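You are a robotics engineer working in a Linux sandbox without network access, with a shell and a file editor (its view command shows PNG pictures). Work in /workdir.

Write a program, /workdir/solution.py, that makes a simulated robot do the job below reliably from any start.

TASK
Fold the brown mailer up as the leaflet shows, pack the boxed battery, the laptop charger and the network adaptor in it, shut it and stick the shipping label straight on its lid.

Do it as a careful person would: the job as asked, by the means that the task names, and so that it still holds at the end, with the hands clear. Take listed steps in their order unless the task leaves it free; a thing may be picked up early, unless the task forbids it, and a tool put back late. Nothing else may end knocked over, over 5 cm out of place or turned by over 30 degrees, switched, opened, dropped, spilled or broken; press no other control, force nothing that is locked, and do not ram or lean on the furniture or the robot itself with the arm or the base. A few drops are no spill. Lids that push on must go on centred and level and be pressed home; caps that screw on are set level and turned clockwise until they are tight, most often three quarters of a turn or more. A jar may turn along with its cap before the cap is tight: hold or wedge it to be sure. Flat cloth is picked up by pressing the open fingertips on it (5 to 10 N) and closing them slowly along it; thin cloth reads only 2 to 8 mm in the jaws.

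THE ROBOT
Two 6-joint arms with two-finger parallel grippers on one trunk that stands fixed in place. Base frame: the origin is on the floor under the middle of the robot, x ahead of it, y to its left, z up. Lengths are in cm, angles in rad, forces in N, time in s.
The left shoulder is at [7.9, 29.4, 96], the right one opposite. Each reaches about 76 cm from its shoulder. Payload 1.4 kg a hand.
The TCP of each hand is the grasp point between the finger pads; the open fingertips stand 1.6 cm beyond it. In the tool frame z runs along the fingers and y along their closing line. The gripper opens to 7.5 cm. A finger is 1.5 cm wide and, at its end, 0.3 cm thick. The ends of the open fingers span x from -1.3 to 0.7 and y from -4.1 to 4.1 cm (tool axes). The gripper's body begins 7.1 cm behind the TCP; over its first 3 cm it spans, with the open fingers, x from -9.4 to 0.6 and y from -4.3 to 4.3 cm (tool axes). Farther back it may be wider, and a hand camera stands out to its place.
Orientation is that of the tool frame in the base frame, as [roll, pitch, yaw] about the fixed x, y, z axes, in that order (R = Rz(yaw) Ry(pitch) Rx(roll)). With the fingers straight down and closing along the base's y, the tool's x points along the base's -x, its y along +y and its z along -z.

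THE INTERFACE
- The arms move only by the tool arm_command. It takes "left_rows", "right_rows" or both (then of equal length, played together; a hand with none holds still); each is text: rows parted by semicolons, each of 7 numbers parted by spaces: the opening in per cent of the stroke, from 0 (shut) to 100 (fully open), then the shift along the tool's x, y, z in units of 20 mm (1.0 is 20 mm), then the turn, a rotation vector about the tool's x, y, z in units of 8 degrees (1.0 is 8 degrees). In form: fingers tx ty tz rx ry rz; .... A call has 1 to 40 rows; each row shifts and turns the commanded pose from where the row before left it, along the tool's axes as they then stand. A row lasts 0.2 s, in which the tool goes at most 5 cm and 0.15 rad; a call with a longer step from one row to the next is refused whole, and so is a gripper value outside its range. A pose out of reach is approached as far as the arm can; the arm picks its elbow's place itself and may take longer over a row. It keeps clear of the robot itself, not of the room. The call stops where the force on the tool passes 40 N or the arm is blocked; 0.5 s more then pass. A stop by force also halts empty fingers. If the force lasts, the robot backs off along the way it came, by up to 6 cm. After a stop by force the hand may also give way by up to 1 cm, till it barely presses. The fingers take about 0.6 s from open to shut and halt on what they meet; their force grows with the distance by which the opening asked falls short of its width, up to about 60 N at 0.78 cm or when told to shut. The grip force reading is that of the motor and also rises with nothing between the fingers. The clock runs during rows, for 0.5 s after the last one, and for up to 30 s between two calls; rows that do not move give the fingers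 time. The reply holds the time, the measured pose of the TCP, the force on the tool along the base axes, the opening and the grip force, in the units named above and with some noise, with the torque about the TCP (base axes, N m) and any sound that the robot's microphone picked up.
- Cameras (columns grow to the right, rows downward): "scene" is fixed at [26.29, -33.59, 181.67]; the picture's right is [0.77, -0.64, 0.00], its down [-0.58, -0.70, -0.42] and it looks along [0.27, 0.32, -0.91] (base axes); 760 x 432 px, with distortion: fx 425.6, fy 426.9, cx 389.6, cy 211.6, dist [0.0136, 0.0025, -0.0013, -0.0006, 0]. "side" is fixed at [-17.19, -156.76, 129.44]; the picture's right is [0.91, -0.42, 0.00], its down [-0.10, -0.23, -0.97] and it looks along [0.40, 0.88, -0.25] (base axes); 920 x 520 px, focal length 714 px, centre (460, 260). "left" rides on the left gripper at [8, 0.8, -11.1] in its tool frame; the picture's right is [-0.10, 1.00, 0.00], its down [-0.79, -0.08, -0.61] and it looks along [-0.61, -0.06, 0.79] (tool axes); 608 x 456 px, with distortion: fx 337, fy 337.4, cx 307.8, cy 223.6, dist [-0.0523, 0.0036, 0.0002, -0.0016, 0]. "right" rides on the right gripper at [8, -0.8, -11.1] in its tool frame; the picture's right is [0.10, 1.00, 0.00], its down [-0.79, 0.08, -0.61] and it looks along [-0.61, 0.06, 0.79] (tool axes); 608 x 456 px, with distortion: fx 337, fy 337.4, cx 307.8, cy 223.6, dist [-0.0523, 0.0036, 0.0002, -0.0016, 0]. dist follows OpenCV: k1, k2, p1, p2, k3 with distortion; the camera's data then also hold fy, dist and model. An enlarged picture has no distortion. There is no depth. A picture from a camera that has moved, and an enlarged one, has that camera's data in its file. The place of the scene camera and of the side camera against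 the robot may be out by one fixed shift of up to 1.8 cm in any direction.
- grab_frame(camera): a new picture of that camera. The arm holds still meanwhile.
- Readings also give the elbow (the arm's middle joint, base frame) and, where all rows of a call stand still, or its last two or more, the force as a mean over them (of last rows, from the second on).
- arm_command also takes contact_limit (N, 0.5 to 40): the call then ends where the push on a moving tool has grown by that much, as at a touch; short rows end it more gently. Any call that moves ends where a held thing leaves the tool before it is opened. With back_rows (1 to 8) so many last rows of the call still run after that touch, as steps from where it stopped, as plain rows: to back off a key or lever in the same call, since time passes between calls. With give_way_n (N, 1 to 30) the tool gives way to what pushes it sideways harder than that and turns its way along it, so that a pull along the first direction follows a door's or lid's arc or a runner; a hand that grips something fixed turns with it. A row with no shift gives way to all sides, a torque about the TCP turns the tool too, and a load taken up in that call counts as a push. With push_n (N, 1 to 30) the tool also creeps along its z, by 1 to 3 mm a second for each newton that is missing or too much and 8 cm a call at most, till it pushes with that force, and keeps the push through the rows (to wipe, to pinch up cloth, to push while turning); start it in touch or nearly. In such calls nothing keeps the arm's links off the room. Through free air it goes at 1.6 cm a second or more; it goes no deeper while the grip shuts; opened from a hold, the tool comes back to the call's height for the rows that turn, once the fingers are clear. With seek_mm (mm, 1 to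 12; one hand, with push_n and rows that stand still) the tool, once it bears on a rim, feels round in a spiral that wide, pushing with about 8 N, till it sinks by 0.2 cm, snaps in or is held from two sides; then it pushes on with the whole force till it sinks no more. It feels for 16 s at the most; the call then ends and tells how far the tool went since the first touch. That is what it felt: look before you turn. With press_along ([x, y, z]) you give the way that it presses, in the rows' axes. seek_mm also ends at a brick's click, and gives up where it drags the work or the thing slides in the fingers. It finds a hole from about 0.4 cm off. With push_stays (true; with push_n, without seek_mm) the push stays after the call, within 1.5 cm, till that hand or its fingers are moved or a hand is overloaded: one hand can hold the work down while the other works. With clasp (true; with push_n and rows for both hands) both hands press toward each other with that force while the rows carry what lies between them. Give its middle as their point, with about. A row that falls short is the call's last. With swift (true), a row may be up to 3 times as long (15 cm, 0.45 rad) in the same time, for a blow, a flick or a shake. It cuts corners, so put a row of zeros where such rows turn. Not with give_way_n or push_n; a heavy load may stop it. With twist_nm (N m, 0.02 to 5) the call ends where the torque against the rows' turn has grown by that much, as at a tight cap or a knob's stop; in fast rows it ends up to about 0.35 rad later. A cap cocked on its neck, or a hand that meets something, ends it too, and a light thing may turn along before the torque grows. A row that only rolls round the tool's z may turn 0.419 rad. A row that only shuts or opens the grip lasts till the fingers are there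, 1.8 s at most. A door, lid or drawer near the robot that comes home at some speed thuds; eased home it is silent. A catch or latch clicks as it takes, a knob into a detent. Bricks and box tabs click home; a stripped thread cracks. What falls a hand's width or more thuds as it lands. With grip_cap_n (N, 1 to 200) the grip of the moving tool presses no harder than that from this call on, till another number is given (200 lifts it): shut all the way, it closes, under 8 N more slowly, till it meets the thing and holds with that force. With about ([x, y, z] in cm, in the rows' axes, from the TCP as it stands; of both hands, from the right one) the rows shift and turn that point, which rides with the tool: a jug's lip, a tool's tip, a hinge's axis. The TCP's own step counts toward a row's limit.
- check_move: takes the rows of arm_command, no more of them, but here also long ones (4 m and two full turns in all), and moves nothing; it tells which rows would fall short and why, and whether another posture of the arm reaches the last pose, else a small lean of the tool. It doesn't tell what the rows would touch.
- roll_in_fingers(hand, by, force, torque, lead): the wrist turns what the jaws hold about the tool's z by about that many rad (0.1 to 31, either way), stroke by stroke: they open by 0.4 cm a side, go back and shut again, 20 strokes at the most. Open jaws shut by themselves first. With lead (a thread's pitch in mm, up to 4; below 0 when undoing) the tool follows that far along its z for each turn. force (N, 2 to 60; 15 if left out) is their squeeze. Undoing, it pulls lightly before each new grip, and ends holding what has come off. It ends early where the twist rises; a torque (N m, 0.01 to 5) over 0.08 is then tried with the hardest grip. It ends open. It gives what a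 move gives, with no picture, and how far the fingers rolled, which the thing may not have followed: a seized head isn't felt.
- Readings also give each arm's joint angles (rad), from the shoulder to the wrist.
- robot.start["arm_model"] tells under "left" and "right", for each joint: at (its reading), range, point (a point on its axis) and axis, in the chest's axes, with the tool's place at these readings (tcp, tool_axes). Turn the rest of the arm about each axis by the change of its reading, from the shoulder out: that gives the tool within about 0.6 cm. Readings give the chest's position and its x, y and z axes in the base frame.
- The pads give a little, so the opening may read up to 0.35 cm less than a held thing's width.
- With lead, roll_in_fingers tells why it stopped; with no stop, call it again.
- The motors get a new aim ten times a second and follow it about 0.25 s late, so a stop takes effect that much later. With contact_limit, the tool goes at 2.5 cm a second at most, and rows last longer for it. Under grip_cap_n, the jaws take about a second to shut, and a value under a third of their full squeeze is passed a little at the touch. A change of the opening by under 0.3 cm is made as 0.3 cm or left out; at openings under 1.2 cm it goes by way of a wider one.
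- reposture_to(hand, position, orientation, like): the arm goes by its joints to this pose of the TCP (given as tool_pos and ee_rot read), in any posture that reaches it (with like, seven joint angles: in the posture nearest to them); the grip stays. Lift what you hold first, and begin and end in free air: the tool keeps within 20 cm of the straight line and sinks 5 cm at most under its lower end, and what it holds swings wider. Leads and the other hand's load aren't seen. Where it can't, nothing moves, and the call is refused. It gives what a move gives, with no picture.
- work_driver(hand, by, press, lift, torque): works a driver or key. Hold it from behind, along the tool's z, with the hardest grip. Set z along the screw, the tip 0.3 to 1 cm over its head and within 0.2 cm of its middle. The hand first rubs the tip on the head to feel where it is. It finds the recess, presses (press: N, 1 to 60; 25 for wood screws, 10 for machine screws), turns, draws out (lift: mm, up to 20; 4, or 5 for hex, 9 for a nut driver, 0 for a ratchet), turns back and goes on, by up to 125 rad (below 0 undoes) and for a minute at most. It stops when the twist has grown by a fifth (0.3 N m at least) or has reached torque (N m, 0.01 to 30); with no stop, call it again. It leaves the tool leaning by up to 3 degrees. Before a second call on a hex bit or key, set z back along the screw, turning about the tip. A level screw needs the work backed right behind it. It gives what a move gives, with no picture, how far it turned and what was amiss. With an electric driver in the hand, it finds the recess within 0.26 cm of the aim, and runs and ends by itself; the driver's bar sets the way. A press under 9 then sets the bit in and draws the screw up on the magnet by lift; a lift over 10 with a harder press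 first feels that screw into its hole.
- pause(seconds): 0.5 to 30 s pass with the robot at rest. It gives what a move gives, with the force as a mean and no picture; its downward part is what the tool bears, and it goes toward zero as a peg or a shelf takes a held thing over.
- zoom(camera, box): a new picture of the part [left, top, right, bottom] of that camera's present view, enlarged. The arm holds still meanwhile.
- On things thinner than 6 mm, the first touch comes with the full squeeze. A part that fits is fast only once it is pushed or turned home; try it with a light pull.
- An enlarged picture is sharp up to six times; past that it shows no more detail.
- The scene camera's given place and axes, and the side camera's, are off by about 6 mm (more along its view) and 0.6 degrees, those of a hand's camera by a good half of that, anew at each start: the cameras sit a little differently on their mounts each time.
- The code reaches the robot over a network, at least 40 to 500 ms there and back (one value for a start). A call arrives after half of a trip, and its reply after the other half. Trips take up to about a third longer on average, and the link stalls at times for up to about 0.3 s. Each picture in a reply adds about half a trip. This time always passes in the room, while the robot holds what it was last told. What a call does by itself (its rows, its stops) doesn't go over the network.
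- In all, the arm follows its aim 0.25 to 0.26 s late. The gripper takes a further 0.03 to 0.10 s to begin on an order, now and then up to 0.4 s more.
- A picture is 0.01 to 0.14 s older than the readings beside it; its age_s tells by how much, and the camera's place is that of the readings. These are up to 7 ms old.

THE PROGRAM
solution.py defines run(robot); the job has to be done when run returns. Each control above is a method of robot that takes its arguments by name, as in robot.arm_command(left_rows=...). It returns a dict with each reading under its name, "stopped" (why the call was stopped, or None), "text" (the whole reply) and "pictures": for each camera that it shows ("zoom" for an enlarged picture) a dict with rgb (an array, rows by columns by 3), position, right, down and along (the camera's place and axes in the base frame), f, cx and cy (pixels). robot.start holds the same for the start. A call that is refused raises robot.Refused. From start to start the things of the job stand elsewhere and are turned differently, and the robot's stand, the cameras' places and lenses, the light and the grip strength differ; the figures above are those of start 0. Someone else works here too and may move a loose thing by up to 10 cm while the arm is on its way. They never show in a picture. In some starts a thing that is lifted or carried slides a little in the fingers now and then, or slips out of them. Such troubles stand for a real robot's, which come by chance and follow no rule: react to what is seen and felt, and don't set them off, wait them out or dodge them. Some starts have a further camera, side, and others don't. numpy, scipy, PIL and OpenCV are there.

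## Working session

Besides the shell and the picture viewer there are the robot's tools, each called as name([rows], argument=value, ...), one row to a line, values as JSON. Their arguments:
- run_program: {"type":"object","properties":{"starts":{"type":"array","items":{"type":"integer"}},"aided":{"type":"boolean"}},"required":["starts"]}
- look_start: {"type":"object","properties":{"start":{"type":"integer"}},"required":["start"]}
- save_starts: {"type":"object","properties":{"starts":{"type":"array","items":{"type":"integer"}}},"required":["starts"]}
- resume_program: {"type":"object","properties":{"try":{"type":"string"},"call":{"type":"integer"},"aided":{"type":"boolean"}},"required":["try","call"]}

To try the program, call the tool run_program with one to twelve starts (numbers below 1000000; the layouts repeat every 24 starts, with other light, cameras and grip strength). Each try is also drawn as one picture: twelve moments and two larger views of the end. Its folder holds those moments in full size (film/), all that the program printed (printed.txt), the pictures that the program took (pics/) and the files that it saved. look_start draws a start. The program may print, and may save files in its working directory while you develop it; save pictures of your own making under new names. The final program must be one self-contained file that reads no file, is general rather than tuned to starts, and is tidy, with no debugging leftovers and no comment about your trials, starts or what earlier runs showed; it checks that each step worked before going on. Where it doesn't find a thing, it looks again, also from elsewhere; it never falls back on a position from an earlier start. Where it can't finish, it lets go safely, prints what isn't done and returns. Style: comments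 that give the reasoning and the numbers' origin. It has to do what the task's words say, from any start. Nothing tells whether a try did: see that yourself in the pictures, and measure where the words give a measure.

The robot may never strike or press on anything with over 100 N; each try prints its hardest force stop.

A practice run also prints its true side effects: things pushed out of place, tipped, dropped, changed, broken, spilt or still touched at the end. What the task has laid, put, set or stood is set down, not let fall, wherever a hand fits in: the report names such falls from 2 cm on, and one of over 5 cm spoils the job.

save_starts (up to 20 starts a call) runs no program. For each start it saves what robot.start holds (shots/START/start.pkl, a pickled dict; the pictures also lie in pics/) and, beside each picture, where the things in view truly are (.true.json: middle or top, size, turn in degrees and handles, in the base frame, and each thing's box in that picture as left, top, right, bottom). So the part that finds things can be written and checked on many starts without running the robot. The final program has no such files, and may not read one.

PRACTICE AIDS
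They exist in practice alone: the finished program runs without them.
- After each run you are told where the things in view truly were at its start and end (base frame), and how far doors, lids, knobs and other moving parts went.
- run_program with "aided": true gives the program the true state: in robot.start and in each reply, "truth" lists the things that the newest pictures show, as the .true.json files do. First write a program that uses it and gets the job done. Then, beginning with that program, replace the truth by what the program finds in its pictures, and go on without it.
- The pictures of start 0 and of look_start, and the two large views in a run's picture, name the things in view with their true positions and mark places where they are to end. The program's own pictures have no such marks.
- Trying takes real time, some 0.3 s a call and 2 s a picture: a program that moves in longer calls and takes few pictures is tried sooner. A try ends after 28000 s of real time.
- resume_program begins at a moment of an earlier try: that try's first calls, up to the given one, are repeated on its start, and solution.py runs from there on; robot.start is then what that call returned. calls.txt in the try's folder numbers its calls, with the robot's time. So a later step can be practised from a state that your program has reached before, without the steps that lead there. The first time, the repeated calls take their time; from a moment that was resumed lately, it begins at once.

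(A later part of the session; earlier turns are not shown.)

```bash
cd /workdir; cat src/60_fold.py
```

```text
# ---------------------------------------------------------------------------
# Leaflet step 2: the front and back walls
# ---------------------------------------------------------------------------
HOLD_BACK_WALL = tool((4, 8, 0.3), (-35, 10, 10))
HOLD_MIDDLE = tool((1, 0, 0.3), (-11, 3, 17))
HOLD_END = tool((7, 0.5, 0.3), (-35, 8, 80))
HOLD_INNER_WALL = tool((20.5, 0, 0.3), (-40, 0, 90))
FRONT_LEANS = {0: (-16, 35, 90), 90: (-22, 40, 90)}
FRONT_UP = Fold("front", "front", (5, -10.5, -0.5), FRONT_LEANS, 26)
FRONT_OVER = Fold("front", "front", (-4, -10.9, -0.5), FRONT_LEANS, 24)
# The back wall is raised by the flap's edge, with the side of a finger 2.8 cm above its tip.
BACK_UP = Fold("back", "flap", (8.7, 24.5, -0.9), {12: (-42, 34, -15), 60: (-62, 22, -15), 100: (-55, 5, -15)},
               28, tip=np.array([0.3, 0, -1.2]))


def at_front_edge(angle, radius=17.02):
    """An open finger's pad against the front edge, which swings about the back crease."""
    return one_finger((4, 4.9 - radius * math.cos(rad(angle)), radius * math.sin(rad(angle)) + 0.05), (-6, 16, 90), 45, -Y)


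def crack(hand):
    """No finger gets under flat card, but a rubber pad pressed against its edge lifts it by friction.
    That bends the back crease, after which the front edge stays clear of the table."""
    def push(angle):
        return rot(-X * rad(angle)) @ (0, 6, 2)

    before = at_front_edge(0, 18.2)
    for _ in range(4):
        hand.go(shifted(before, UP * 3), 45, margin=1.5)
        # The joints' friction takes up some 3 N, so it needs more to be sure that the tip is right down.
        hand.move([before, (before, -8 * UP), (before, -8 * UP)], 4)
        say(hand, "landed")
        hand.move([(at_front_edge(0), (0, 2, -7)), (at_front_edge(0), (0, 7, -6)), (at_front_edge(0), (0, 7, -3))], 3)
        say(hand, "edge")
        if hand.lag()[1] > -1.5:
            hand.move([(at_front_edge(a), push(a)) for a in range(3, 46, 6)] + [(at_front_edge(45), push(45))], 12)
            say(hand, "45")
        # If the edge has slipped off the pad, nothing stands against the push.
        if np.linalg.norm(hand.lag()) < 1.5:
            return hand.move([at_front_edge(45), at_front_edge(25, 18.5), at_front_edge(14, 19)], 8)
        hand.move([shifted(hand.aim, UP * 3)], 8)


def raise_front(cell, hand, count):
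    holder = hand.other
    holder.press(HOLD_BACK_WALL, 20)
    crack(hand)
    before = tool((5, -13.8, 0.5), FRONT_LEANS[0])
    hand.move([shifted(before, UP * 2.5), before], 8, 0)
    hand.move([shifted(before, Y * 3.2)], 4)
    holder.draw_off(UP * 4)
    holder.move([shifted(HOLD_MIDDLE, UP * 5), shifted(HOLD_MIDDLE, UP * 1.5)])
    holder.move([HOLD_MIDDLE, (HOLD_MIDDLE, -20 * UP)], 4)
    say(hand, "under")
    hand.move(FRONT_UP.sweep((5, 0.5), (30, 1.2), (60, 1)), 5)
    FRONT_UP.lead(hand, 60, 90, ([0], [1]))
    say(hand, "apex")
    hand.move(FRONT_UP.sweep((90, 1), (35, 0)), 10)
    cell.angles.update(front=45, back=12)
    hand.leave((2, -3, 3))
    holder.draw_off(UP * 3)
    holder.press(HOLD_END, 20, above=3)


def raise_back(cell, hand, count):
    hand.other.press(HOLD_END, 20, above=3) if hand.other.aim[2, 3] > 6 else None
    first = BACK_UP.pose(9)
    hand.go(shifted(first, (4, 0, 3)), 0)
    hand.move([shifted(first, X * 4), first], 5)
    hand.move(BACK_UP.sweep((9, 0), (30, 1), (70, 1)), 11)
    say(hand, "apex", BACK_UP.tip)
    hand.move(BACK_UP.sweep((70, 1), (33, 0)))
    cell.angles["back"] = 36
    hand.leave(X * 7)
    hand.other.draw_off((3, 0, 3))
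    hand.other.press(HOLD_INNER_WALL, 25, 100, 3)


def behind_lid(back, lid, panel, point, lean, moment, drag=0.0):
    F = panel_frames({"back": back, "lid": lid})[panel]
    return tool(apply(F, (*point, -0.5)), lean), (F[:3, 2] - drag * F[:3, 1]) * moment / (point[1] - 4.9)


# Past upright the lid would take the bend in place of the back crease, so the finger slides down to the wall.
BACK_OVER = [behind_lid(*row) for row in (
    (104, 10, "flap", (6.5, 23.5), (-42, -8, -15), 30), (112, 8, "lid", (6, 19.5), (-37, -12, -15), 30, 0.4),
    (122, 4, "lid", (5, 15), (-33, -12, -15), 30, 0.4), (131, 0, "back", (3, 11.6), (-28, -12, -15), 30, 0.4),
    (138, 0, "back", (3, 11.4), (-28, -8, -15), 50), (144, 0, "back", (3, 11.4), (-28, -4, -15), 90))]
BACK_EASED = [behind_lid(*row) for row in (
    (130, 0, "back", (3, 11.4), (-28, -8, -15), 20), (112, 0, "lid", (5, 15), (-33, -12, -15), 10),
    (95, 0, "flap", (6.5, 23.5), (-42, -8, -15), 3), (70, 0, "flap", (8, 23.5), (-55, 0, -15), 0))]


def get_behind_lid(cell, hand):
    """Come in from the side, behind the leaning lid; gives the angle at which the finger then stands."""
    angle = min(cell.angles["back"] + cell.angles["lid"] * 0.6 - 10, 70)
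    hand.go(shifted(BACK_UP.pose(angle), X * 7), 0)
    hand.move([BACK_UP.pose(angle)], 10)
    return angle


def hold_inner_wall(holder):
    if np.linalg.norm(holder.aim - HOLD_INNER_WALL) > 3:
        holder.press(HOLD_INNER_WALL, 25, 100)


def overbend_back(cell, hand, count):
    hold_inner_wall(hand.other)
    angle = get_behind_lid(cell, hand)
    hand.move(BACK_UP.sweep((angle, 0), (90, 1), (105, 1)))
    hand.move(BACK_OVER, 8)
    cell.arms.wait(4)  # a crease goes on yielding for some seconds
    say(hand, "apex")
    hand.move(BACK_EASED, 12)
    cell.angles.update(back=80, lid=2)
    hand.leave(X * 10)


def overbend_front(cell, hand, count):
    hold_inner_wall(hand.other)
    angle = max(cell.angles["front"] - 25, 10)
    hand.go(shifted(FRONT_OVER.pose(angle), (0, -2.5, 1)), 0, margin=1.5)
    hand.move(FRONT_OVER.sweep((angle, 0), (90, 1), (133, 1.3)), 12)
    hand.move(FRONT_OVER.sweep((133, 1.3), (143, 3.3)), 8)
    cell.arms.wait(4)
    say(hand, "apex")
    hand.move(FRONT_OVER.sweep((143, 2), (70, 0)))
    cell.angles["front"] = 82
    hand.leave((0, -2, 5))


def wall_needs(side):
    return ([(side, T) for T in (at_front_edge(0, 18.2), FRONT_UP.pose(0), shifted(BACK_UP.pose(9), X * 4),
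                                 BACK_UP.pose(35), FRONT_OVER.pose(20), BACK_OVER[-1][0])]
            + [(OTHER[side], T) for T in (HOLD_BACK_WALL, HOLD_END, HOLD_INNER_WALL)])





def fold_walls(cell):
    hand = Hand(cell, max(SIDES, key=lambda side: best_place(cell, wall_needs(side))[1]))
    make_room(cell, wall_needs(hand.side))
    fold_until(cell, "raise the front wall", dict(front=28, back=4), [], lambda n: raise_front(cell, hand, n))
    fold_until(cell, "raise the back wall", dict(back=18), ["lid"], lambda n: raise_back(cell, hand, n))
    fold_until(cell, "set the back wall", dict(back=66, lid=-20), ["flap", "left back ear", "right back ear"], lambda n: overbend_back(cell, hand, n))
    fold_until(cell, "set the front wall", dict(front=70), [], lambda n: overbend_front(cell, hand, n))
    hand.other.leave(UP * 4)


# ---------------------------------------------------------------------------
# Leaflet steps 3 to 5: ears, outer walls, inner walls. One hand holds the
# mailer by its front wall or by its lid, which also keeps that wall upright.
# ---------------------------------------------------------------------------
WAY_OFF = {"front": (1, -0.5, 6), "lid": (9.5, 0, 1.5)}


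def on_front_wall(angle):
    return tool(on_panel("front", (6, -9.1, 0), {"front": angle}), rot(X * rad(90 - angle)) @ axes(-20, 0, 90))


def on_lid(lid, back=89):
    """Pinching the lid's edge, between its hinge and the wing."""
    turned = panel_frames({"back": back, "lid": lid})["lid"] @ inv(panel_frames({"back": 90})["lid"])
    return turned @ tool((7.8, 4.9, 12), (-63, -1, -90))


def pinch(hand, panel="front"):
    """Take hold of the front wall or the lid, stand it upright, and press the mailer on the table with it."""
    cell = hand.cell
    if (cell.pinching, cell.pinched) == (hand.side, panel):
        return
    unpinch(cell)
    if panel == "front":
        T, held, angles = on_front_wall(cell.angles["front"]), (on_front_wall(88), -15 * UP), {"front": 88}
    else:
        T, held, angles = on_lid(cell.angles["lid"], cell.angles["back"]), (on_lid(0), -10 * UP), {"back": 88, "lid": 0}
    hand.go(shifted(T, WAY_OFF[panel]), 55, margin=1.5)
    hand.move([T], 10)
    hand.set_opening(0, 4, grip_cap_n=200)
    cell.pinching, cell.pinched = hand.side, panel
    if not 0.1 < cell.arms.width(hand.side) < 0.5:
        raise Trouble("the %s is not between the fingers" % panel)
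    hand.move([held[0], held], 8)
    cell.angles.update(angles)


def unpinch(cell):
    if cell.pinching:
        hand, cell.pinching = Hand(cell, cell.pinching), None
        hand.move([hand.aim])
        hand.set_opening(45)
        hand.leave(WAY_OFF[cell.pinched])
        inspect(cell, ["front"] if cell.pinched == "front" else ["back", "lid"])


def ear_fold(wall):
    y, lean = (-6.8, (-58, 15, -10)) if wall == "front" else (6.8, (-55, 35, -30))
    return Fold("right %s ear" % wall, "right %s ear" % wall, (13.1, y, -0.6), {0: lean}, 9, UPRIGHT)


def fold_ear(cell, hand, wall, count):
    pinch(hand.other, "front" if wall == "front" else "lid")
    name = hand.own(wall + " ear")
    fold, first = ear_fold(wall), min(cell.angles[name] - 25, 45)
    hand.go(shifted(fold.pose(first), (3, 0, 1)), 0, margin=1.5)
    hand.move(fold.sweep((first, 0), (first + 45, 1), (90, 1), (138, 1 + 0.5 * count)), 6)
    cell.arms.wait(3)
    say(hand, "apex")
    hand.move(fold.sweep((138, 1), (65, 0)), 10)
    cell.angles[name] = 85
    hand.leave((6, 0, 3))


def fold_ears(cell, hand, walls):
    make_room(cell, end_needs(hand.side) + [(hand.other.side, shifted(on_lid(0), WAY_OFF["lid"]))], hand.other.side)
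    for wall in walls:
        fold_until(cell, "fold in the %s %s ear" % (hand.side, wall), {hand.own(wall + " ear"): 60}, [],
                   lambda n: fold_ear(cell, hand, wall, n))


def behind_end_wall(outer, roll, y, lean=(-52, 20, -8), force=0.0, opening=0):
    """The inner finger on the outside of the inner wall, near its end; roll is the bend of the two top creases."""
    F = panel_frames({"right outer": outer, "right top": roll / 2, "right inner": roll / 2})["right inner"]
    point = apply(F, (np.interp(roll, (10, 60), (23.3, 22.6)), y, -0.5))
    point[2] = max(point[2], 0.5)
    return one_finger(point, lean, opening, -X), F[:3, 2] * force, opening


def rolling(outer, roll, force=0.0):
    """The fingers open as they roll the inner wall over, so that one of them stays outside the outer wall."""
    share, upright = np.interp(roll, (10, 90), (0, 1)), np.interp(outer, (45, 90), (0, 1))
    return behind_end_wall(outer, roll, 0.8 + 1.2 * share, (-52 + 32 * share * upright, 28 + 5 * (upright + share), 8 * share - 8),
                           force, np.clip((roll - 10) * 2.5, 0, 100))


def raise_end_wall(cell, hand, count):
    """The holding hand lifts the whole mailer a little, so that a finger gets under the flat wall."""
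    holder, under = hand.other, behind_end_wall(0, 0, -2)[0]
    pinch(holder)
    hand.go(shifted(under, (4, 0, 3)), 0, margin=1.5)
    hand.move([shifted(under, X * 4)], 8)
    held = holder.aim
    holder.move([held, shifted(held, UP * (3.8 + count))], 6)
    hand.move([under], 10)
    holder.move([held, (held, -15 * UP)], 5)
    say(hand, "under")
    hand.move([behind_end_wall(a, 0, -2, force=1.3) for a in range(5, 96, 10)], 8)
    cell.arms.wait(2)
    say(hand, "apex")
    hand.move([behind_end_wall(a, 0, -2) for a in range(85, 24, -10)])
    cell.angles[hand.own("outer")] = 36
    hand.leave((4, 0, 1))


def straighten_back(cell, hand):
    angle = get_behind_lid(cell, hand)
    hand.move(BACK_UP.sweep((angle, 0), (96, 0.6)))
    say(hand, "apex", BACK_UP.tip)
    hand.move(BACK_UP.sweep((96, 0.5), (72, 0)))
    cell.angles["back"] = 80
    hand.leave(X * 10)


def astride_end_wall(angle, reach, push=(0, 0, 0), opening=None, tx=0):
    """One finger outside the upright outer wall, the other on the inner wall, which hangs from its top
    at an angle below level, at some reach from there."""
    x, _, z = np.array([9.63, 0, 7.45]) + rot(-Y * rad(angle)) @ (-reach, 0, 0.15)
    opening = opening or (10.47 - x) / STROKE
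    return one_finger((x, 2.5, z), (tx, 40, 0), opening, -X), push, opening


def below_end_wall(outer, force=0.0):
    """The outer one of the open fingers on the outside of the outer wall."""
    F = panel_frames({"right outer": outer})["right outer"]
    lean = between(outer, (70, 90), ((-52, 28, -8), (-25, 38, 0)))
    return one_finger(apply(F, (15.7, 2, -0.3)), lean, 100, X), F[:3, 2] * force


def roll_end_wall(cell, hand):
    first = max(cell.angles[hand.own("outer")] - 22, 8)
    if cell.angles[hand.own("top")] + cell.angles[hand.own("inner")] < 50:
        hand.go(shifted(rolling(first, 0)[0], (4, 0, 0.5)), 0, margin=1.5)
        hand.move([rolling(a, 0) for a in np.linspace(first, 40, 4)] + [rolling(a, 5, 1.3) for a in range(55, 96, 10)], 10)
        say(hand, "up")
        hand.move([rolling(90, roll, 2.5) for roll in range(10, 101, 10)], 6)
    else:
        # A wall that has sprung open again stands half rolled; pushed by its end, it would jam on the ears.
        hand.go(shifted(below_end_wall(first)[0], (5, 0, 1)), 100, margin=1.5)
        hand.move([below_end_wall(a, a / 30) for a in np.linspace(first, 90, 8)], 6)
    say(hand, "rolled")
    hand.move([astride_end_wall(*row) for row in (
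        (15, 4.5, (0, 0, -3), 80, -10), (25, 4.4, (-1, 0, -4), 67), (45, 4.6, (-2, 0, -4)),
        (58, 5, (-2, 0, -3)), (70, 5, (-1, 0, -2)), (80, 4.9), (90, 4.9))], 3)


def lock_end_wall(cell, hand, count):
    pinch(hand.other)
    # The ear of a leaning back wall stands so high that it keeps the tab from its slot.
    if cell.angles["back"] < 78:
        straighten_back(cell, hand)
    T = astride_end_wall(90, 5.2)[0]
    # A wall that is down but not locked stays where it is by friction.
    if cell.angles[hand.own("outer")] > 80 and cell.angles[hand.own("top")] + cell.angles[hand.own("inner")] > 160:
        hand.go(T @ pose(p=-UP * 9), 40, margin=1.5)
        hand.move([T], 6)
    else:
        roll_end_wall(cell, hand)
    # Right down, the two walls and the ears between them read 0.85 cm. Low fingers have the most leverage for that.
    for _ in range(3):
        hand.set_opening(0, 4)
        shut = cell.arms.width(hand.side)
        say(hand, "shut")
        if not 1.1 < shut < 2.2:
            break
        hand.move([hand.aim] * 2 + [shifted(T, -0.3 * UP)] * 2, 4, (shut + 0.6) / STROKE)
    if not 0.5 < shut < 1.6 or np.linalg.norm(hand.lag()) > 2:
        raise Trouble("the end wall is not between the fingers")
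    # The tab drops into its slot once the wall's top is pressed down (by the palm) and the walls are squeezed.
    hand.move([T] * 3, opening=22)
    cell.arms.clicked, snug = False, (shut + 0.06) / STROKE
    for force, opening in ((5, 22), (5, snug), (28, snug), (28, 22), (28, shut / STROKE), (28, 22), (32, snug), (32, snug - 2)):
        hand.move([(T, wrench(T, -force * UP, np.array([0.3, 0, -7.0])))] * 2, opening=opening)
        if cell.arms.clicked:
            cell.locked.append(hand.side)
            break
    say(hand, "locked %s" % force)
    hand.set_opening(22)
    hand.move([T])
    hand.set_opening(40, 2)
    cell.angles.update({hand.own(part): 90 for part in ("outer", "top", "inner", "front ear", "back ear")})
    hand.leave(T[:3, 2] * -9)


def end_needs(side):
    return [(OTHER[side], on_front_wall(88))] + [(side, T) for T in (
        shifted(ear_fold("front").pose(-25), (3, 0, 1)), shifted(ear_fold("back").pose(-25), (3, 0, 1)),
        shifted(behind_end_wall(0, 0, -2)[0], X * 4), shifted(rolling(15, 0)[0], X * 4), astride_end_wall(90, 5)[0])]


def raise_end(cell, hand):
    make_room(cell, end_needs(hand.side), hand.other.side)
    fold_until(cell, "raise the %s wall" % hand.side, {hand.own("outer"): 18}, ["back"], lambda n: raise_end_wall(cell, hand, n))


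def roll_end(cell, hand):
    leaning = [(hand.side, T) for T in (shifted(BACK_UP.pose(50), X * 7), BACK_UP.pose(100)) if cell.angles["back"] < 78]
    make_room(cell, end_needs(hand.side) + leaning, hand.other.side)
    fold_until(cell, "lock the %s wall" % hand.side, lambda: hand.side in cell.locked and cell.angles[hand.own("outer")] > 80,
               [*map(hand.own, ("outer", "top", "inner")), "back"], lambda n: lock_end_wall(cell, hand, n), 4)
```

```bash
cd /workdir; cat src/80_label.py; cat src/30_motion.py
```

```text
# ---------------------------------------------------------------------------
# Leaflet step 10: the label
# ---------------------------------------------------------------------------
PEEL_EDGE, STRIP = -1.27, 2.53  # in the label's frame, and by how much the label juts out over it
LABEL_PLACE = pose(p=(1.5, 0, 7.45))  # on the lid, as the leaflet draws it


def on_label(skew, way):
    """The pads 1.3 cm deep on a corner of the label's free strip, for it peels only from a corner.
    They are turned in their own plane by the skew, and the camera stands toward one way."""
    point = np.array([-2.45 - 0.9 * max(math.tan(rad(skew)), 0), -3.15, 0])
    return mirror(way, about(point, UP * rad(skew)) @ tool(point, (0, 90, 90)) @ pose(p=UP * 0.7))


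def bent_up(pitch, y=PEEL_EDGE):
    return about(np.array([0, y, 0]), -X * rad(pitch))


def label_approach(cell):
    """The pitch, skew and way round to take the label with: as flat and as straight as the arm allows."""
    rate = cell.rater("right", 50, ["label", "mailer"])

    def worth(choice):
        pitch, skew, way = choice
        T = cell.label @ bent_up(pitch) @ on_label(skew, way)
        return (min(rate([T, T @ pose(p=-UP * 3), shifted(T, UP * 6)]), 1.5)
                - 0.02 * abs(skew - 5) - 0.02 * pitch - 0.7 * (way == "left"))

    return max(itertools.product(range(15, 56, 5), range(-30, 31, 5), SIDES), key=worth)


def label_needs(cell):
    G = on_label(*label_approach(cell)[1:])
    return [("right", LABEL_PLACE @ bent_up(pitch) @ G @ pose(p=-UP * back)) for pitch, back in ((30, 0), (58, 5))]


def take_label(cell):
    """Pinch the label and peel it off the feeder; gives the hand's pose in the label's frame."""
    arms, (pitch, skew, way) = cell.arms, label_approach(cell)
    G, rate = on_label(skew, way), cell.rater("right", 50)
    looks = [cell.label @ bent_up(steep) @ G @ pose(p=(4, 0, -11)) for steep in range(80, 44, -5)]
    cell.go("right", max(looks, key=lambda T: min(rate([T]), 1.5)), 50)
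    L = find_label(cell.look_from("right"), cell.label[:2, 3], 2)
    if L is None:
        raise Trouble("the label is not where it was")
    note("label", pitch, skew, way, perr(L, true_pose_of("label")))
    T = L @ bent_up(pitch) @ G

    def closing(angle, play=0.0):
        # The glue keeps the strip's edge from sliding on the lower pad, so the hand draws back as the strip bends up.
        return (T @ pose(p=UP * STRIP * (1 - math.cos(rad(angle)))), push,
                2 * (STRIP * math.sin(rad(angle)) + play) / STROKE)

    push = None
    around, _, opening = closing(pitch, 0.9)
    cell.go("right", around @ pose(p=-UP * 3), opening, margin=1.5, speed=10)
    push = np.clip(arms.settle("right"), -4, 4)
    arms.move("right", [(around, push)] * 2, 5)
    arms.move("right", [closing(angle) for angle in range(pitch, 19, -10)] + [(T, push)], 4)
    arms.set_opening("right", 0, 5, grip_cap_n=200)
    error = level(inv(L @ bent_up(pitch)) @ arms.at("right") @ inv(G))
    note("  shut", apply(inv(L @ bent_up(pitch)) @ arms.at("right"), TIP), arms.width("right"))
    # The feeder tips at about 14 N. As long as the label is on it, it holds the hand down.
    for force in (5, 8, 11):
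        arms.move("right", [(T, push + UP * force)] * 2, 4)
        note("  lift", force, "%.1f" % arms.lag("right")[2])
        if arms.lag("right")[2] < -1:
            arms.move("right", [shifted(T, L[:3, :3] @ (0, -2, 9))], 6)
            return flat_pose(*error) @ G
    arms.move("right", [(T, push), (T, push), (T, push, opening), (T, push), T @ pose(p=-UP * 6)], 5)
    raise Trouble("the label stays on the feeder")


def label_in_hand(cell, G):
    """The hand's true pose in the frame of the label that it holds over the lid, where the label droops a little."""
    views, L, pinch_point = views_of_load(cell, "right", (22, 2, 32)), cell.arms.at("right") @ inv(G), apply(G, TIP)

    def model(x):
        return [(LABEL, L @ shifted(about(pinch_point, x[3:]), x[:3]))]

    x, _ = fit_outline(views, model, "white", np.zeros(6), (0.6, 0.6, 0.4, 0.2, 0.15, 0.08), (2.0, 1.2, 0.8, 0.5, 0.3))
    audit_label(cell, views, L, G, x, [view.agreement(model(x), "white", 0.3) for view in views])
    if sum(view.agreement(model(x), "white", 0.3)[0] for view in views) < 12:
        return None
    return inv(shifted(about(pinch_point, UP * x[5]), (x[0], x[1], 0))) @ G


def lay_label(cell, G):
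    """Carry the label to the lid and stick it there; does nothing but that trip if the hand turns out to be empty."""
    arms, place = cell.arms, cell.B @ LABEL_PLACE
    # Held straight, the label comes down far edge first, so that is where it has to be aimed.
    slanting = place @ bent_up(25, 3.8)
    cell.go("right", shifted(slanting @ G, UP * 4), speed=12, load=placed(inv(G), np.insert(LABEL.rim, 3, 1, axis=1)))
    push = arms.settle("right")
    G = label_in_hand(cell, G)
    if G is None:
        raise Trouble("the label is not in the hand")
    arms.move("right", [(shifted(slanting @ G, UP * 2.5), push)], 5)
    push = arms.settle("right")
    arms.move("right", [(slanting @ G, push)] + [(shifted(place @ bent_up(pitch) @ G, UP * 0.3), push)
                                                 for pitch in (30, 40, 50, 58)], 4)
    T = place @ bent_up(58) @ G
    arms.move("right", [(T, push), (T, -7 * UP)], 3)
    arms.wait(2)
    say(Hand(cell, "right"), "laid")
    # The lower finger is drawn out from under the glue, along the strip.
    off = shifted(T, T[:3, 1] * np.sign(T[2, 1]) * 0.4)
    arms.move("right", [T, (off, None, 14), off, off])
    arms.move("right", [off @ pose(p=-UP * 5)], 3)


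def label_on_lid(cell):
    """Where the label lies on the lid (x, y and turn from its proper place), or None."""
    inspect(cell, [])
    place = cell.B @ LABEL_PLACE
    view = cell.look_down(square_round(place, 14))
    x, score = search(view, [("white", [LABEL.outline])], place[2, 3], place[:2, 3], 6,
                      yaw_of(place) + np.radians(np.arange(-44, 45, 4)), 3)
    x, _ = fit_outline([view], lambda y: [(LABEL, flat_pose(*y, place[2, 3]))], "white", x, (1, 1, 0.1), (0.9, 0.5, 0.4))
    note("on lid", level(inv(place) @ flat_pose(*x)) * (1, 1, 57.3), "%.2f" % score)
    return level(inv(place) @ flat_pose(*x)) if score > 0.4 else None


def press_label(cell, L):
    """Press it on all over, from the middle out, so that nothing is pushed into a ridge."""
    spots = [L @ tool((x, y, 0), (-15, 10, 45)) for x, y in itertools.product((0, 2.5, -2.5), (0, 2.5, -2.6))]
    cell.go("right", shifted(spots[0], UP * 4), 0)
    for T in spots:
        cell.arms.move("right", [shifted(T, UP * 2), T, (T, -9 * UP), (T, -9 * UP), T, shifted(T, UP * 2)], 8)


def stick_label(cell):
    for _ in range(4):
        try:
            lay_label(cell, take_label(cell))
        except Trouble as trouble:
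            note("again", trouble)
            cell.back_off()
        error = label_on_lid(cell)
        if error is not None:
            break
        cell.label = find_label(cell.look_down(square_round(cell.label, 24)), cell.label[:2, 3], 13)
        if cell.label is None:
            raise Trouble("the label is neither on the feeder nor on the lid")
    else:
        raise Trouble("could not take the label")
    press_label(cell, cell.B @ LABEL_PLACE @ flat_pose(*error))
    error = label_on_lid(cell)
    # The lid is 1.9 cm deeper than the label.
    if error is None or abs(error[1]) > 1.3 or abs(error[2]) > rad(8):
        raise Trouble("the label is not straight on the lid")


# ---------------------------------------------------------------------------
# Moving the arms. Their joints are springs, so a push is made by commanding
# each joint past its place by the torque wanted over its stiffness.
# ---------------------------------------------------------------------------
STIFFNESS = np.array([80.0, 80.0, 80.0, 10.0, 10.0, 10.0])  # N m/rad, from the tool's give against the table
TIP = np.array([0.0, 0.0, 1.6])
STROKE = 0.075  # cm of opening for one per cent
NO_PUSH = np.zeros(6)
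LEVERS = np.array([45.0, 45.0, 35.0, 22.0, 18.0, 12.0])  # about how many cm the hand goes for a radian of each joint


def jacobian(side, q):
    """Metres that the fingertips move, and hundredths of a radian that they turn, for a radian of each joint."""
    frames = chain(side, q)
    tip = apply(frames[-1], TIP)
    axes = np.array([F[:3, :3] @ axis for F, axis in zip(frames, JOINT_AXES)])
    return np.hstack([np.cross(axes, [tip - F[:3, 3] for F in frames[:6]]), axes]).T / 100


def wrench(T, force, point):
    """A force at a point of the tool, as a force at the fingertips and a moment (N cm)."""
    return np.concatenate([force, np.cross(T[:3, :3] @ (point - TIP), force)])


class Calibration:
    """How an arm truly stands: zero errors of its joints, a small tilt and shift of its foot,
    and the seat of its camera. The spreads follow the errors that the robot's description names."""
    SPREAD = np.array([rad(2)] * 6 + [rad(0.7)] * 2 + [0.7] * 3 + [rad(0.25)] * 3 + [0.2] * 3)

    def __init__(self, side, x=np.zeros(17)):
        self.side, self.x, self.offsets = side, x, x[:6]
        self.foot = shifted(about(SHOULDER[side], [x[6], x[7], 0]), x[8:11])
        self.seat = pose(rot(x[11:14]), x[14:17])

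    def true_pose(self, reading):
        return self.foot @ chain(self.side, solve_arm(self.side, reading)[0] + self.offsets)[-1]

    def camera_pose(self, reading, given):
        return self.true_pose(reading) @ inv(reading) @ given @ self.seat

    def command(self, T, push):
        q = solve_arm(self.side, inv(self.foot) @ T)[0] - self.offsets
        if push.any():
            q = q + jacobian(self.side, q).T @ push / STIFFNESS
        return chain(self.side, np.clip(q, JOINT_LOW + 0.02, JOINT_HIGH - 0.02))[-1]


class Halted(Trouble):
    """The robot ended a move early."""


class Arms:
    """A waypoint is a true tool pose, or a tuple of that, a push (N; None for none) and perhaps an opening (%)."""

    def __init__(self, robot):
        self.robot, self.reply, self.clicked = robot, robot.start, False
        self.astray = set()  # arms whose commanded pose is no longer known exactly
        self.cal = {s: Calibration(s) for s in SIDES}
        self.cmd = {s: self.reading(s) for s in SIDES}
        self.aim = dict(self.cmd)
        self.push = {s: NO_PUSH for s in SIDES}
        self.opening = {s: min(self.width(s) / STROKE, 100) for s in SIDES}

    def reading(self, side):
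        R = Rotation.from_euler("xyz", self.reply[side + "_ee_rot"]).as_matrix()
        return pose(R, self.reply[side + "_tool_pos"])

    def at(self, side):
        return self.cal[side].true_pose(self.reading(side))

    def lag(self, side, tip=TIP):
        """From where a point of the tool is to where it should be."""
        return apply(self.aim[side], tip) - apply(self.at(side), tip)

    def width(self, side):
        return self.reply[side + "_gripper_width"]

    def calibrate(self, side, cal):
        self.cal[side] = cal
        self.aim[side] = cal.true_pose(self.cmd[side])

    def note(self, reply):
        self.reply = reply
        self.clicked |= bool(re.search("heard.*click", reply["text"]))

    def wait(self, seconds):
        self.note(self.robot.pause(seconds=seconds))

    def relax(self, side):
        """Rows are steps from the last command, which is unknown after a stop; this names an absolute pose again."""
        T = self.reading(side)
        self.astray.discard(side)
        try:
            self.note(self.robot.reposture_to(hand=side, position=T[:3, 3].tolist(),
                                              orientation=Rotation.from_matrix(T[:3, :3]).as_euler("xyz").tolist()))
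        except self.robot.Refused:
            pass
        self.cmd[side], self.aim[side], self.push[side] = T, self.cal[side].true_pose(T), NO_PUSH

    def steps(self, side, waypoints, speed, opening=None):
        """Waypoints cut up into (pose, push, opening) for each row of 0.2 s."""
        out, A, F = [], self.aim[side], self.push[side]
        g = self.opening[side] if opening is None else opening
        for waypoint in waypoints:
            B, G, h = (*waypoint, g)[:3] if isinstance(waypoint, tuple) else (waypoint, None, g)
            G = NO_PUSH if G is None else np.concatenate([G, np.zeros(6 - len(G))])
            n = math.ceil(max(np.linalg.norm(B[:3, 3] - A[:3, 3]) / (speed * 0.2), np.linalg.norm((G - F)[:3]) / 2.5,
                              np.linalg.norm(rotvec(A[:3, :3].T @ B[:3, :3])) / min(0.13, 0.03 + speed * 0.01),
                              abs(h - g) / 12, 1) - 1e-6)
            out += [(blend(A, B, t), F + (G - F) * t, g + (h - g) * t) for t in np.arange(1, n + 1) / n]
            A, F, g = B, G, h
        return out

    def send(self, todo, options):
        """One call with as many of the steps as fit; gives the number of the step that each row belongs to."""
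        rows, owners = {s: [] for s in todo[0]}, []
        for k, step in enumerate(todo):
            goals = {s: self.cal[s].command(T, push) for s, (T, push, _) in step.items()}
            # The interface takes 40 rows of up to 5 cm and 0.15 rad.
            n = math.ceil(max(max(np.linalg.norm(D[:3, 3]) / 4.5, np.linalg.norm(rotvec(D[:3, :3])) / 0.14, 1)
                              for D in (inv(self.cmd[s]) @ goal for s, goal in goals.items())))
            if owners and len(owners) + n > 40:
                break
            for s, goal in goals.items():
                for left in range(n, 0, -1):
                    D = inv(self.cmd[s]) @ blend(self.cmd[s], goal, 1 / left)
                    row = [np.clip(step[s][2], 0, 100), *(D[:3, 3] / 2.0), *(rotvec(D[:3, :3]) / rad(8))]
                    rows[s].append(" ".join("%.5f" % v for v in row))
                    self.cmd[s] = self.cmd[s] @ D
                self.cmd[s] = goal
                self.aim[s], self.push[s], self.opening[s] = step[s]
            owners += [k] * n
        self.note(self.robot.arm_command(**{s + "_rows": ";".join(r) for s, r in rows.items()}, **options))
        return owners

    def play(self, plans, carrying=False, **options):
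        todo = [{s: plan[min(k, len(plan) - 1)] for s, plan in plans.items()}
                for k in range(max(map(len, plans.values())))]
        while todo:
            owners = self.send(todo, options)
            # The robot trims rows that come near its own body. A little of that does no harm to the soft arm's work.
            trimmed = [float(cm) for cm in re.findall(r"short by ([\d.]+) cm", self.reply["text"])]
            self.astray.update(plans if trimmed else ())
            stopped = self.reply["stopped"] or ("a row fell short" if max(trimmed, default=0) > 1.5 else None)
            if not stopped:
                todo = todo[owners[-1] + 1:]
            elif "left the tool" in stopped and not carrying:
                # The robot takes a panel that springs off a finger for a lost load. Both arms then stand
                # where they stopped, so the idle one has to take up its push again.
                row = re.search(r"row (\d+)", stopped)
                done = owners[min(int(row.group(1)), len(owners)) - 1 if row else -1]
                idle = {s: (self.aim[s], self.push[s], self.opening[s]) for s in SIDES}
                todo = [{**idle, **step} for step in todo[done:]]
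                self.cmd = {s: self.reading(s) for s in SIDES}
            else:
                for s in SIDES:
                    self.relax(s)
                raise Halted(stopped)

    def move(self, side, waypoints, speed=15, opening=None, **options):
        self.play({side: self.steps(side, waypoints, speed, opening)}, **options)

    def move_both(self, waypoints_of, speed=15, opening=None):
        self.play({s: self.steps(s, waypoints_of(s), speed, opening) for s in SIDES})

    def set_opening(self, side, opening, rows=3, **options):
        self.move(side, [(self.aim[side], self.push[side])] * rows, opening=opening, **options)

    def settle(self, side, **options):
        """Take out the arm's sag and the lag from its friction; gives the push that does it."""
        for _ in range(2):
            lag = self.lag(side)
            if np.linalg.norm(lag) > 0.15:
                self.move(side, [(self.aim[side], self.push[side][:3] + lag * (2, 2, 3.5))] * 2, **options)
        return self.push[side][:3]

    def balls(self, side):
        """Where the arm is now."""
        return arm_balls(side, solve_arm(side, self.at(side))[0], hand_balls(side, self.width(side) / STROKE))
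```

```bash
cd /workdir; grep -l "lift 5" runs/*/log.txt | tr '\n' ' '; for f in $(grep -l "lift 5" runs/*/log.txt | grep -v 116_ | tail -8); do echo "## $f"; grep -A7 -E "^ +label [0-9]" $f | head -12 | cut -c1-150; done
```

```text
runs/116_start4/log.txt 2:## Label (works: runs 091/092, exp/l.py)
```

```bash
cd /workdir; ls runs | grep -E '^(109|110|111|112|113)'; for d in runs/109_* runs/110_*; do echo "## $d"; cat $d/log.txt | cut -c1-170 | head -40; done
```

```text
109_start5
110_start3
111_start3
112_start3
113_start3
## runs/109_start5
pinch -2.0 22 20 [-2.2 -2.5  0.6] 0.0 51.1
   0 22 20 (0, 0, 3) [-2.3 -2.6  0.3] sk22 0.0 54.9 -39.8 y-96 t0 [81.5, 82.5]
   0 22 20 (0, 0, 6) [-1.9 -2.2  4.2] sk22 0.0 56.7 -40.2 y-96 t9 [84.5, 86.1]
FAIL lab Trouble('free')
## runs/110_start3
   place 40.4 12.4 -95 -> 40.5 0.0 -89 3.0
  see -0.4 0.3 -0.0  
   place 40.8 0.4 -89 -> 40.8 0.4 -89 3.0
    apex l [ 8.8  4.1 19.9] lag [-0.1 -0.3 -0.2] F [ 0. -2. -1.] w0.08
  see 0.0 0.0 0.0  b83 l1 ro32
    shut l [9.6 2.4 2.8] lag [ 0.4  0.1 -0.2] F [ 0.  1. -2.] w1.76
   again lock the left wall the end wall is not between the fingers
  see 0.2 0.2 0.0  b74 lo90 lt73 li106
== roll1 n383 t856 p9 cpu2 41.0 0.2 -89 f88 b74 lfe89 rfe85 lbe89 rbe72 lo90 ro32 lt73 li106
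   place 41.0 0.2 -89 -> 40.5 12.5 -96 2.7
  see 0.2 -0.2 -0.0  
   place 40.3 12.3 -96 -> 40.3 12.3 -96 2.8
    apex r [ 9.   4.8 19.6] lag [-0.3 -1.1  0.1] F [ 0. -2. -0.] w0.00
  see 0.0 0.0 0.0  b75 l6
    shut r [9.9 3.  3.6] lag [ 0.  -0.5 -1.1] F [-1.  1. -4.] w0.84
    415 heard: click
    locked 28 r [10.3  2.1  1.3] lag [-0.4  0.4  0.9] F [  1.   4. -23.] w0.94
  see -0.0 0.2 0.0  b74 ro90 rt88 ri91
== roll2 n429 t956 p16 cpu4 40.5 12.3 -96 f88 b74 l6 lfe89 rfe89 lbe89 rbe89 lo90 ro90 lt73 rt88 li106 ri91
   place 40.5 12.3 -96 -> 40.5 0.0 -89 3.0
  see -0.3 -0.5 1.0  
   place 40.0 0.3 -88 -> 40.0 0.3 -88 3.0
    apex r [ 7.5 10.1 11.5] lag [-0.5  0.6  1.6] F [ 0.  1. -0.] w0.00
  see 0.0 0.0 0.0  b63 l3
    apex r [ 7.6 10.9 10.6] lag [-0.6  0.6  1.6] F [ 0.  0. -1.] w0.00
  see 0.0 0.0 0.0  b57 l3
    apex r [ 7.6 11.   9.2] lag [-0.6  1.   2.1] F [-0.  1. -1.] w0.00
  see 0.0 0.0 0.0  b53 l3
FAIL bend Trouble('could not open the lid')
```

```bash
cd /workdir; for d in runs/09[0-9]_* runs/10[0-9]_*; do if grep -q -i -E "pinch |lab|strip" $d/log.txt 2>/dev/null; then echo "$d $(wc -l < $d/log.txt)"; fi; done | tr '\n' ';'; echo; ls exp; diff <(sed -n '/^def d_label\|^def lab\|^def d_lab/,$p' runs/109_start5/solution.py | cut -c1-260 | head -40) /dev/null | cut -c1-260; tail -32 runs/109_start5/solution.py | cut -c1-260
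```

```text
runs/091_start4 28;runs/093_start0 19;runs/093_start12 19;runs/093_start2 19;runs/093_start9 19;runs/094_start0 116;runs/094_start12 63;runs/094_start21 70;runs/094_start3 86;runs/094_start5 71;runs/095_start12 6;runs/096_start12 34;runs/097_start12 21;runs/098_start12 13;runs/099_start12 3;runs/100_start12 9;runs/106_start3 1;runs/107_start11 37;runs/107_start16 12;runs/107_start17 41;runs/107_start18 12;runs/107_start23 30;runs/107_start3 15;runs/108_start5 17;runs/109_start5 4;
a.py
c.py
dbg.py
l.py
l2.py
r.py
sv.py
trk.py
1,40d0
< def label_approach(cell):
<     """The pitch, skew and way round to take the label with: as flat and as straight as the arm allows."""
<     rate = cell.rater("right", 50, ["label", "mailer"])
< 
<     def worth(choice):
<         pitch, skew, way = choice
<         poses = [cell.label @ bent_up(pitch) @ on_label(0.3, skew + turn, way) @ pose(p=-UP * back)
<                  for turn, back in ((TWIST[0], 3), (TWIST[-1], 0))]
<         return min(rate(poses), 1.2) - 0.02 * abs(skew - 5) - 0.02 * pitch - 0.5 * (way == "left")
< 
<     return max(itertools.product(range(15, 56, 5), range(-20, 31, 5), SIDES), key=worth)
< 
< 
< def label_needs(cell):
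<     _, skew, way = label_approach(cell)
<     return [("right", LABEL_PLACE @ bent_up(pitch) @ on_label(0, skew + turn, way) @ pose(p=-UP * back))
<             for pitch, turn, back in ((30, -10, 0), (30, 10, 0), (58, 0, 5))]
< 
< 
< def take_label(cell, count):
<     """A straight pull does not free the label; a pinch that twists while it lifts peels it off.
<     Gives the hand's pose in the label's frame."""
<     arms, (pitch, skew, way) = cell.arms, label_approach(cell)
<     rate = cell.rater("right", 50)
<     looks = [cell.label @ bent_up(steep) @ on_label(0, skew, way) @ pose(p=(3, 0, -11)) for steep in range(80, 44, -5)]
<     cell.go("right", max(looks, key=lambda T: min(rate([T]), 1.5)), 50)
<     L = find_label(cell.look_from("right"), cell.label[:2, 3], 2)
<     if L is None:
<         raise Trouble("the label is not where it was")
<     note("label", pitch, skew, way, perr(L, true_pose_of("label")))
<     # The finger's slanting back edge should sweep over the free strip's outer third during the twist.
<     x = min(1.3 * math.tan(rad(42 - skew)) - 0.7, 2) + (0.2, 0.7, -0.2, 1.1, 0.4, -0.6)[count % 6]
<     first = L @ bent_up(pitch) @ on_label(x, skew + TWIST[0], way)
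< 
<     def closing(angle, play=0.0):
<         # The glue keeps the strip's edge from sliding on the lower pad, so the hand draws back as the strip bends up.
<         return (first @ pose(p=UP * STRIP * (1 - math.cos(rad(angle)))), push,
<                 2 * (STRIP * math.sin(rad(angle)) + play) / STROKE)
< 
<     push = None
STEPS=[('cal',d_cal),('place',place_blank),('walls',fold_walls),('ears1',lambda c:fold_ears(c,L_(c))),('ears2',lambda c:fold_ears(c,R_(c))),
 ('up1',lambda c:raise_end(c,R_(c))),('up2',lambda c:raise_end(c,L_(c))),('roll1',lambda c:roll_end(c,L_(c))),('roll2',lambda c:roll_end(c,R_(c))),
 ('bend',open_wide),('pack1',lambda c:pack(c,'battery')),('pack2',lambda c:pack(c,'charger')),('pack3',lambda c:pack(c,'adaptor')),('close',close_up),('take',d_take),('stick',d_stick)]
def run(robot):
    c=steps_run(robot,STEPS,dict(hands=2,peek=0))


def lab():
    t=TR['shipping label']; return '%.1f %.1f y%.0f t%.0f %s'%(*t['centre'][:2],t['yaw'],t['tilt'],t['foot_top_z'])
def trial(c,x,skew,pitch,marks,way='right',cap=200):
    arms=c.arms; rate=c.rater('right',50)
    looks=[c.label@bent_up(s)@on_label(0,5,way)@pose(p=(3,0,-11)) for s in range(80,44,-5)]
    c.go('right',max(looks,key=lambda T:min(rate([T]),1.5)),50)
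    L=c.label=find_label(c.look_from('right'),c.label[:2,3],3); first=L@bent_up(pitch)@on_label(x,skew,way); push=None
    def closing(a,play=0.): return (first@pose(p=UP*STRIP*(1-math.cos(rad(a)))),push,2*(STRIP*math.sin(rad(a))+play)/STROKE)
    around,_,op=closing(pitch,.9); c.go('right',around@pose(p=-UP*3),op,margin=1.5,speed=10); push=np.clip(arms.settle('right'),-4,4)
    arms.move('right',[(around,push)]*2,5); arms.move('right',[closing(a) for a in range(pitch,19,-10)]+[(first,push)],4); arms.set_opening('right',0,5,grip_cap_n=cap)
    log('pinch',x,skew,pitch,apply(inv(L)@arms.at('right'),TIP),arms.width('right'),arms.reply['right_grip_force'])
    for dx,sk,p,f in marks:
        T=L@bent_up(p)@on_label(x+dx,sk,way); F=(L@bent_up(p))[:3,:3]@np.array(f,float)
        arms.move('right',[(T,push+F)]*2,4); P=inv(L@bent_up(p))@arms.at('right')
        c.robot.zoom(camera='right',box=[200,120,420,300])
        log('  ',dx,sk,p,f,apply(P,TIP),'sk%.0f'%math.degrees(math.atan2(-P[0,2],P[1,2])),arms.width('right'),lab())
        t=TR['shipping label']
        if t['foot_top_z'][0]>82.2: c.look_down(square_round(arms.at('right'),12)); raise Trouble('free')
    arms.move('right',[(T,push),(T,push),(T,push,op),(T,push),T@pose(p=-UP*6)],5)
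def d_lab(c):
    c.label=true_pose_of('label',LABEL_Z)
    trial(c,-2.0,22,20,[(0,22,20,(0,0,f)) for f in (3,6,9)]+[(0,22,20,(0,-8,4))]+[(0,22,p,(0,-6,0)) for p in (30,40,50,60)]+[(0,22,60,(0,-f,0)) for f in (8,10,12)])
def run(robot): steps_run(robot,[('cal',d_cal),('lab',d_lab)])

RESUME['94.5:cal']=b'eJytWQ1YFNUaXmBhRQgpEC6itEFX8SdF7VFTdEYWWWQVBQm1Mhh2B2bXZXfZnZUfUykfUHKMvI6WlhmXsp9b/tH10SJn+1EvSV7LHrWbXSWy1CxMrZt1r92ZOefM7s4uyyrN88CZ+c53znnf7/vOd76ZrVduWpSqEK8VbDqj1JNmMyvcxViXkXaKJAwlpN1utbNMgsVZaasdW6K32smxlU4zbSTsdqKWZaJL7KTeanHQdqe
```

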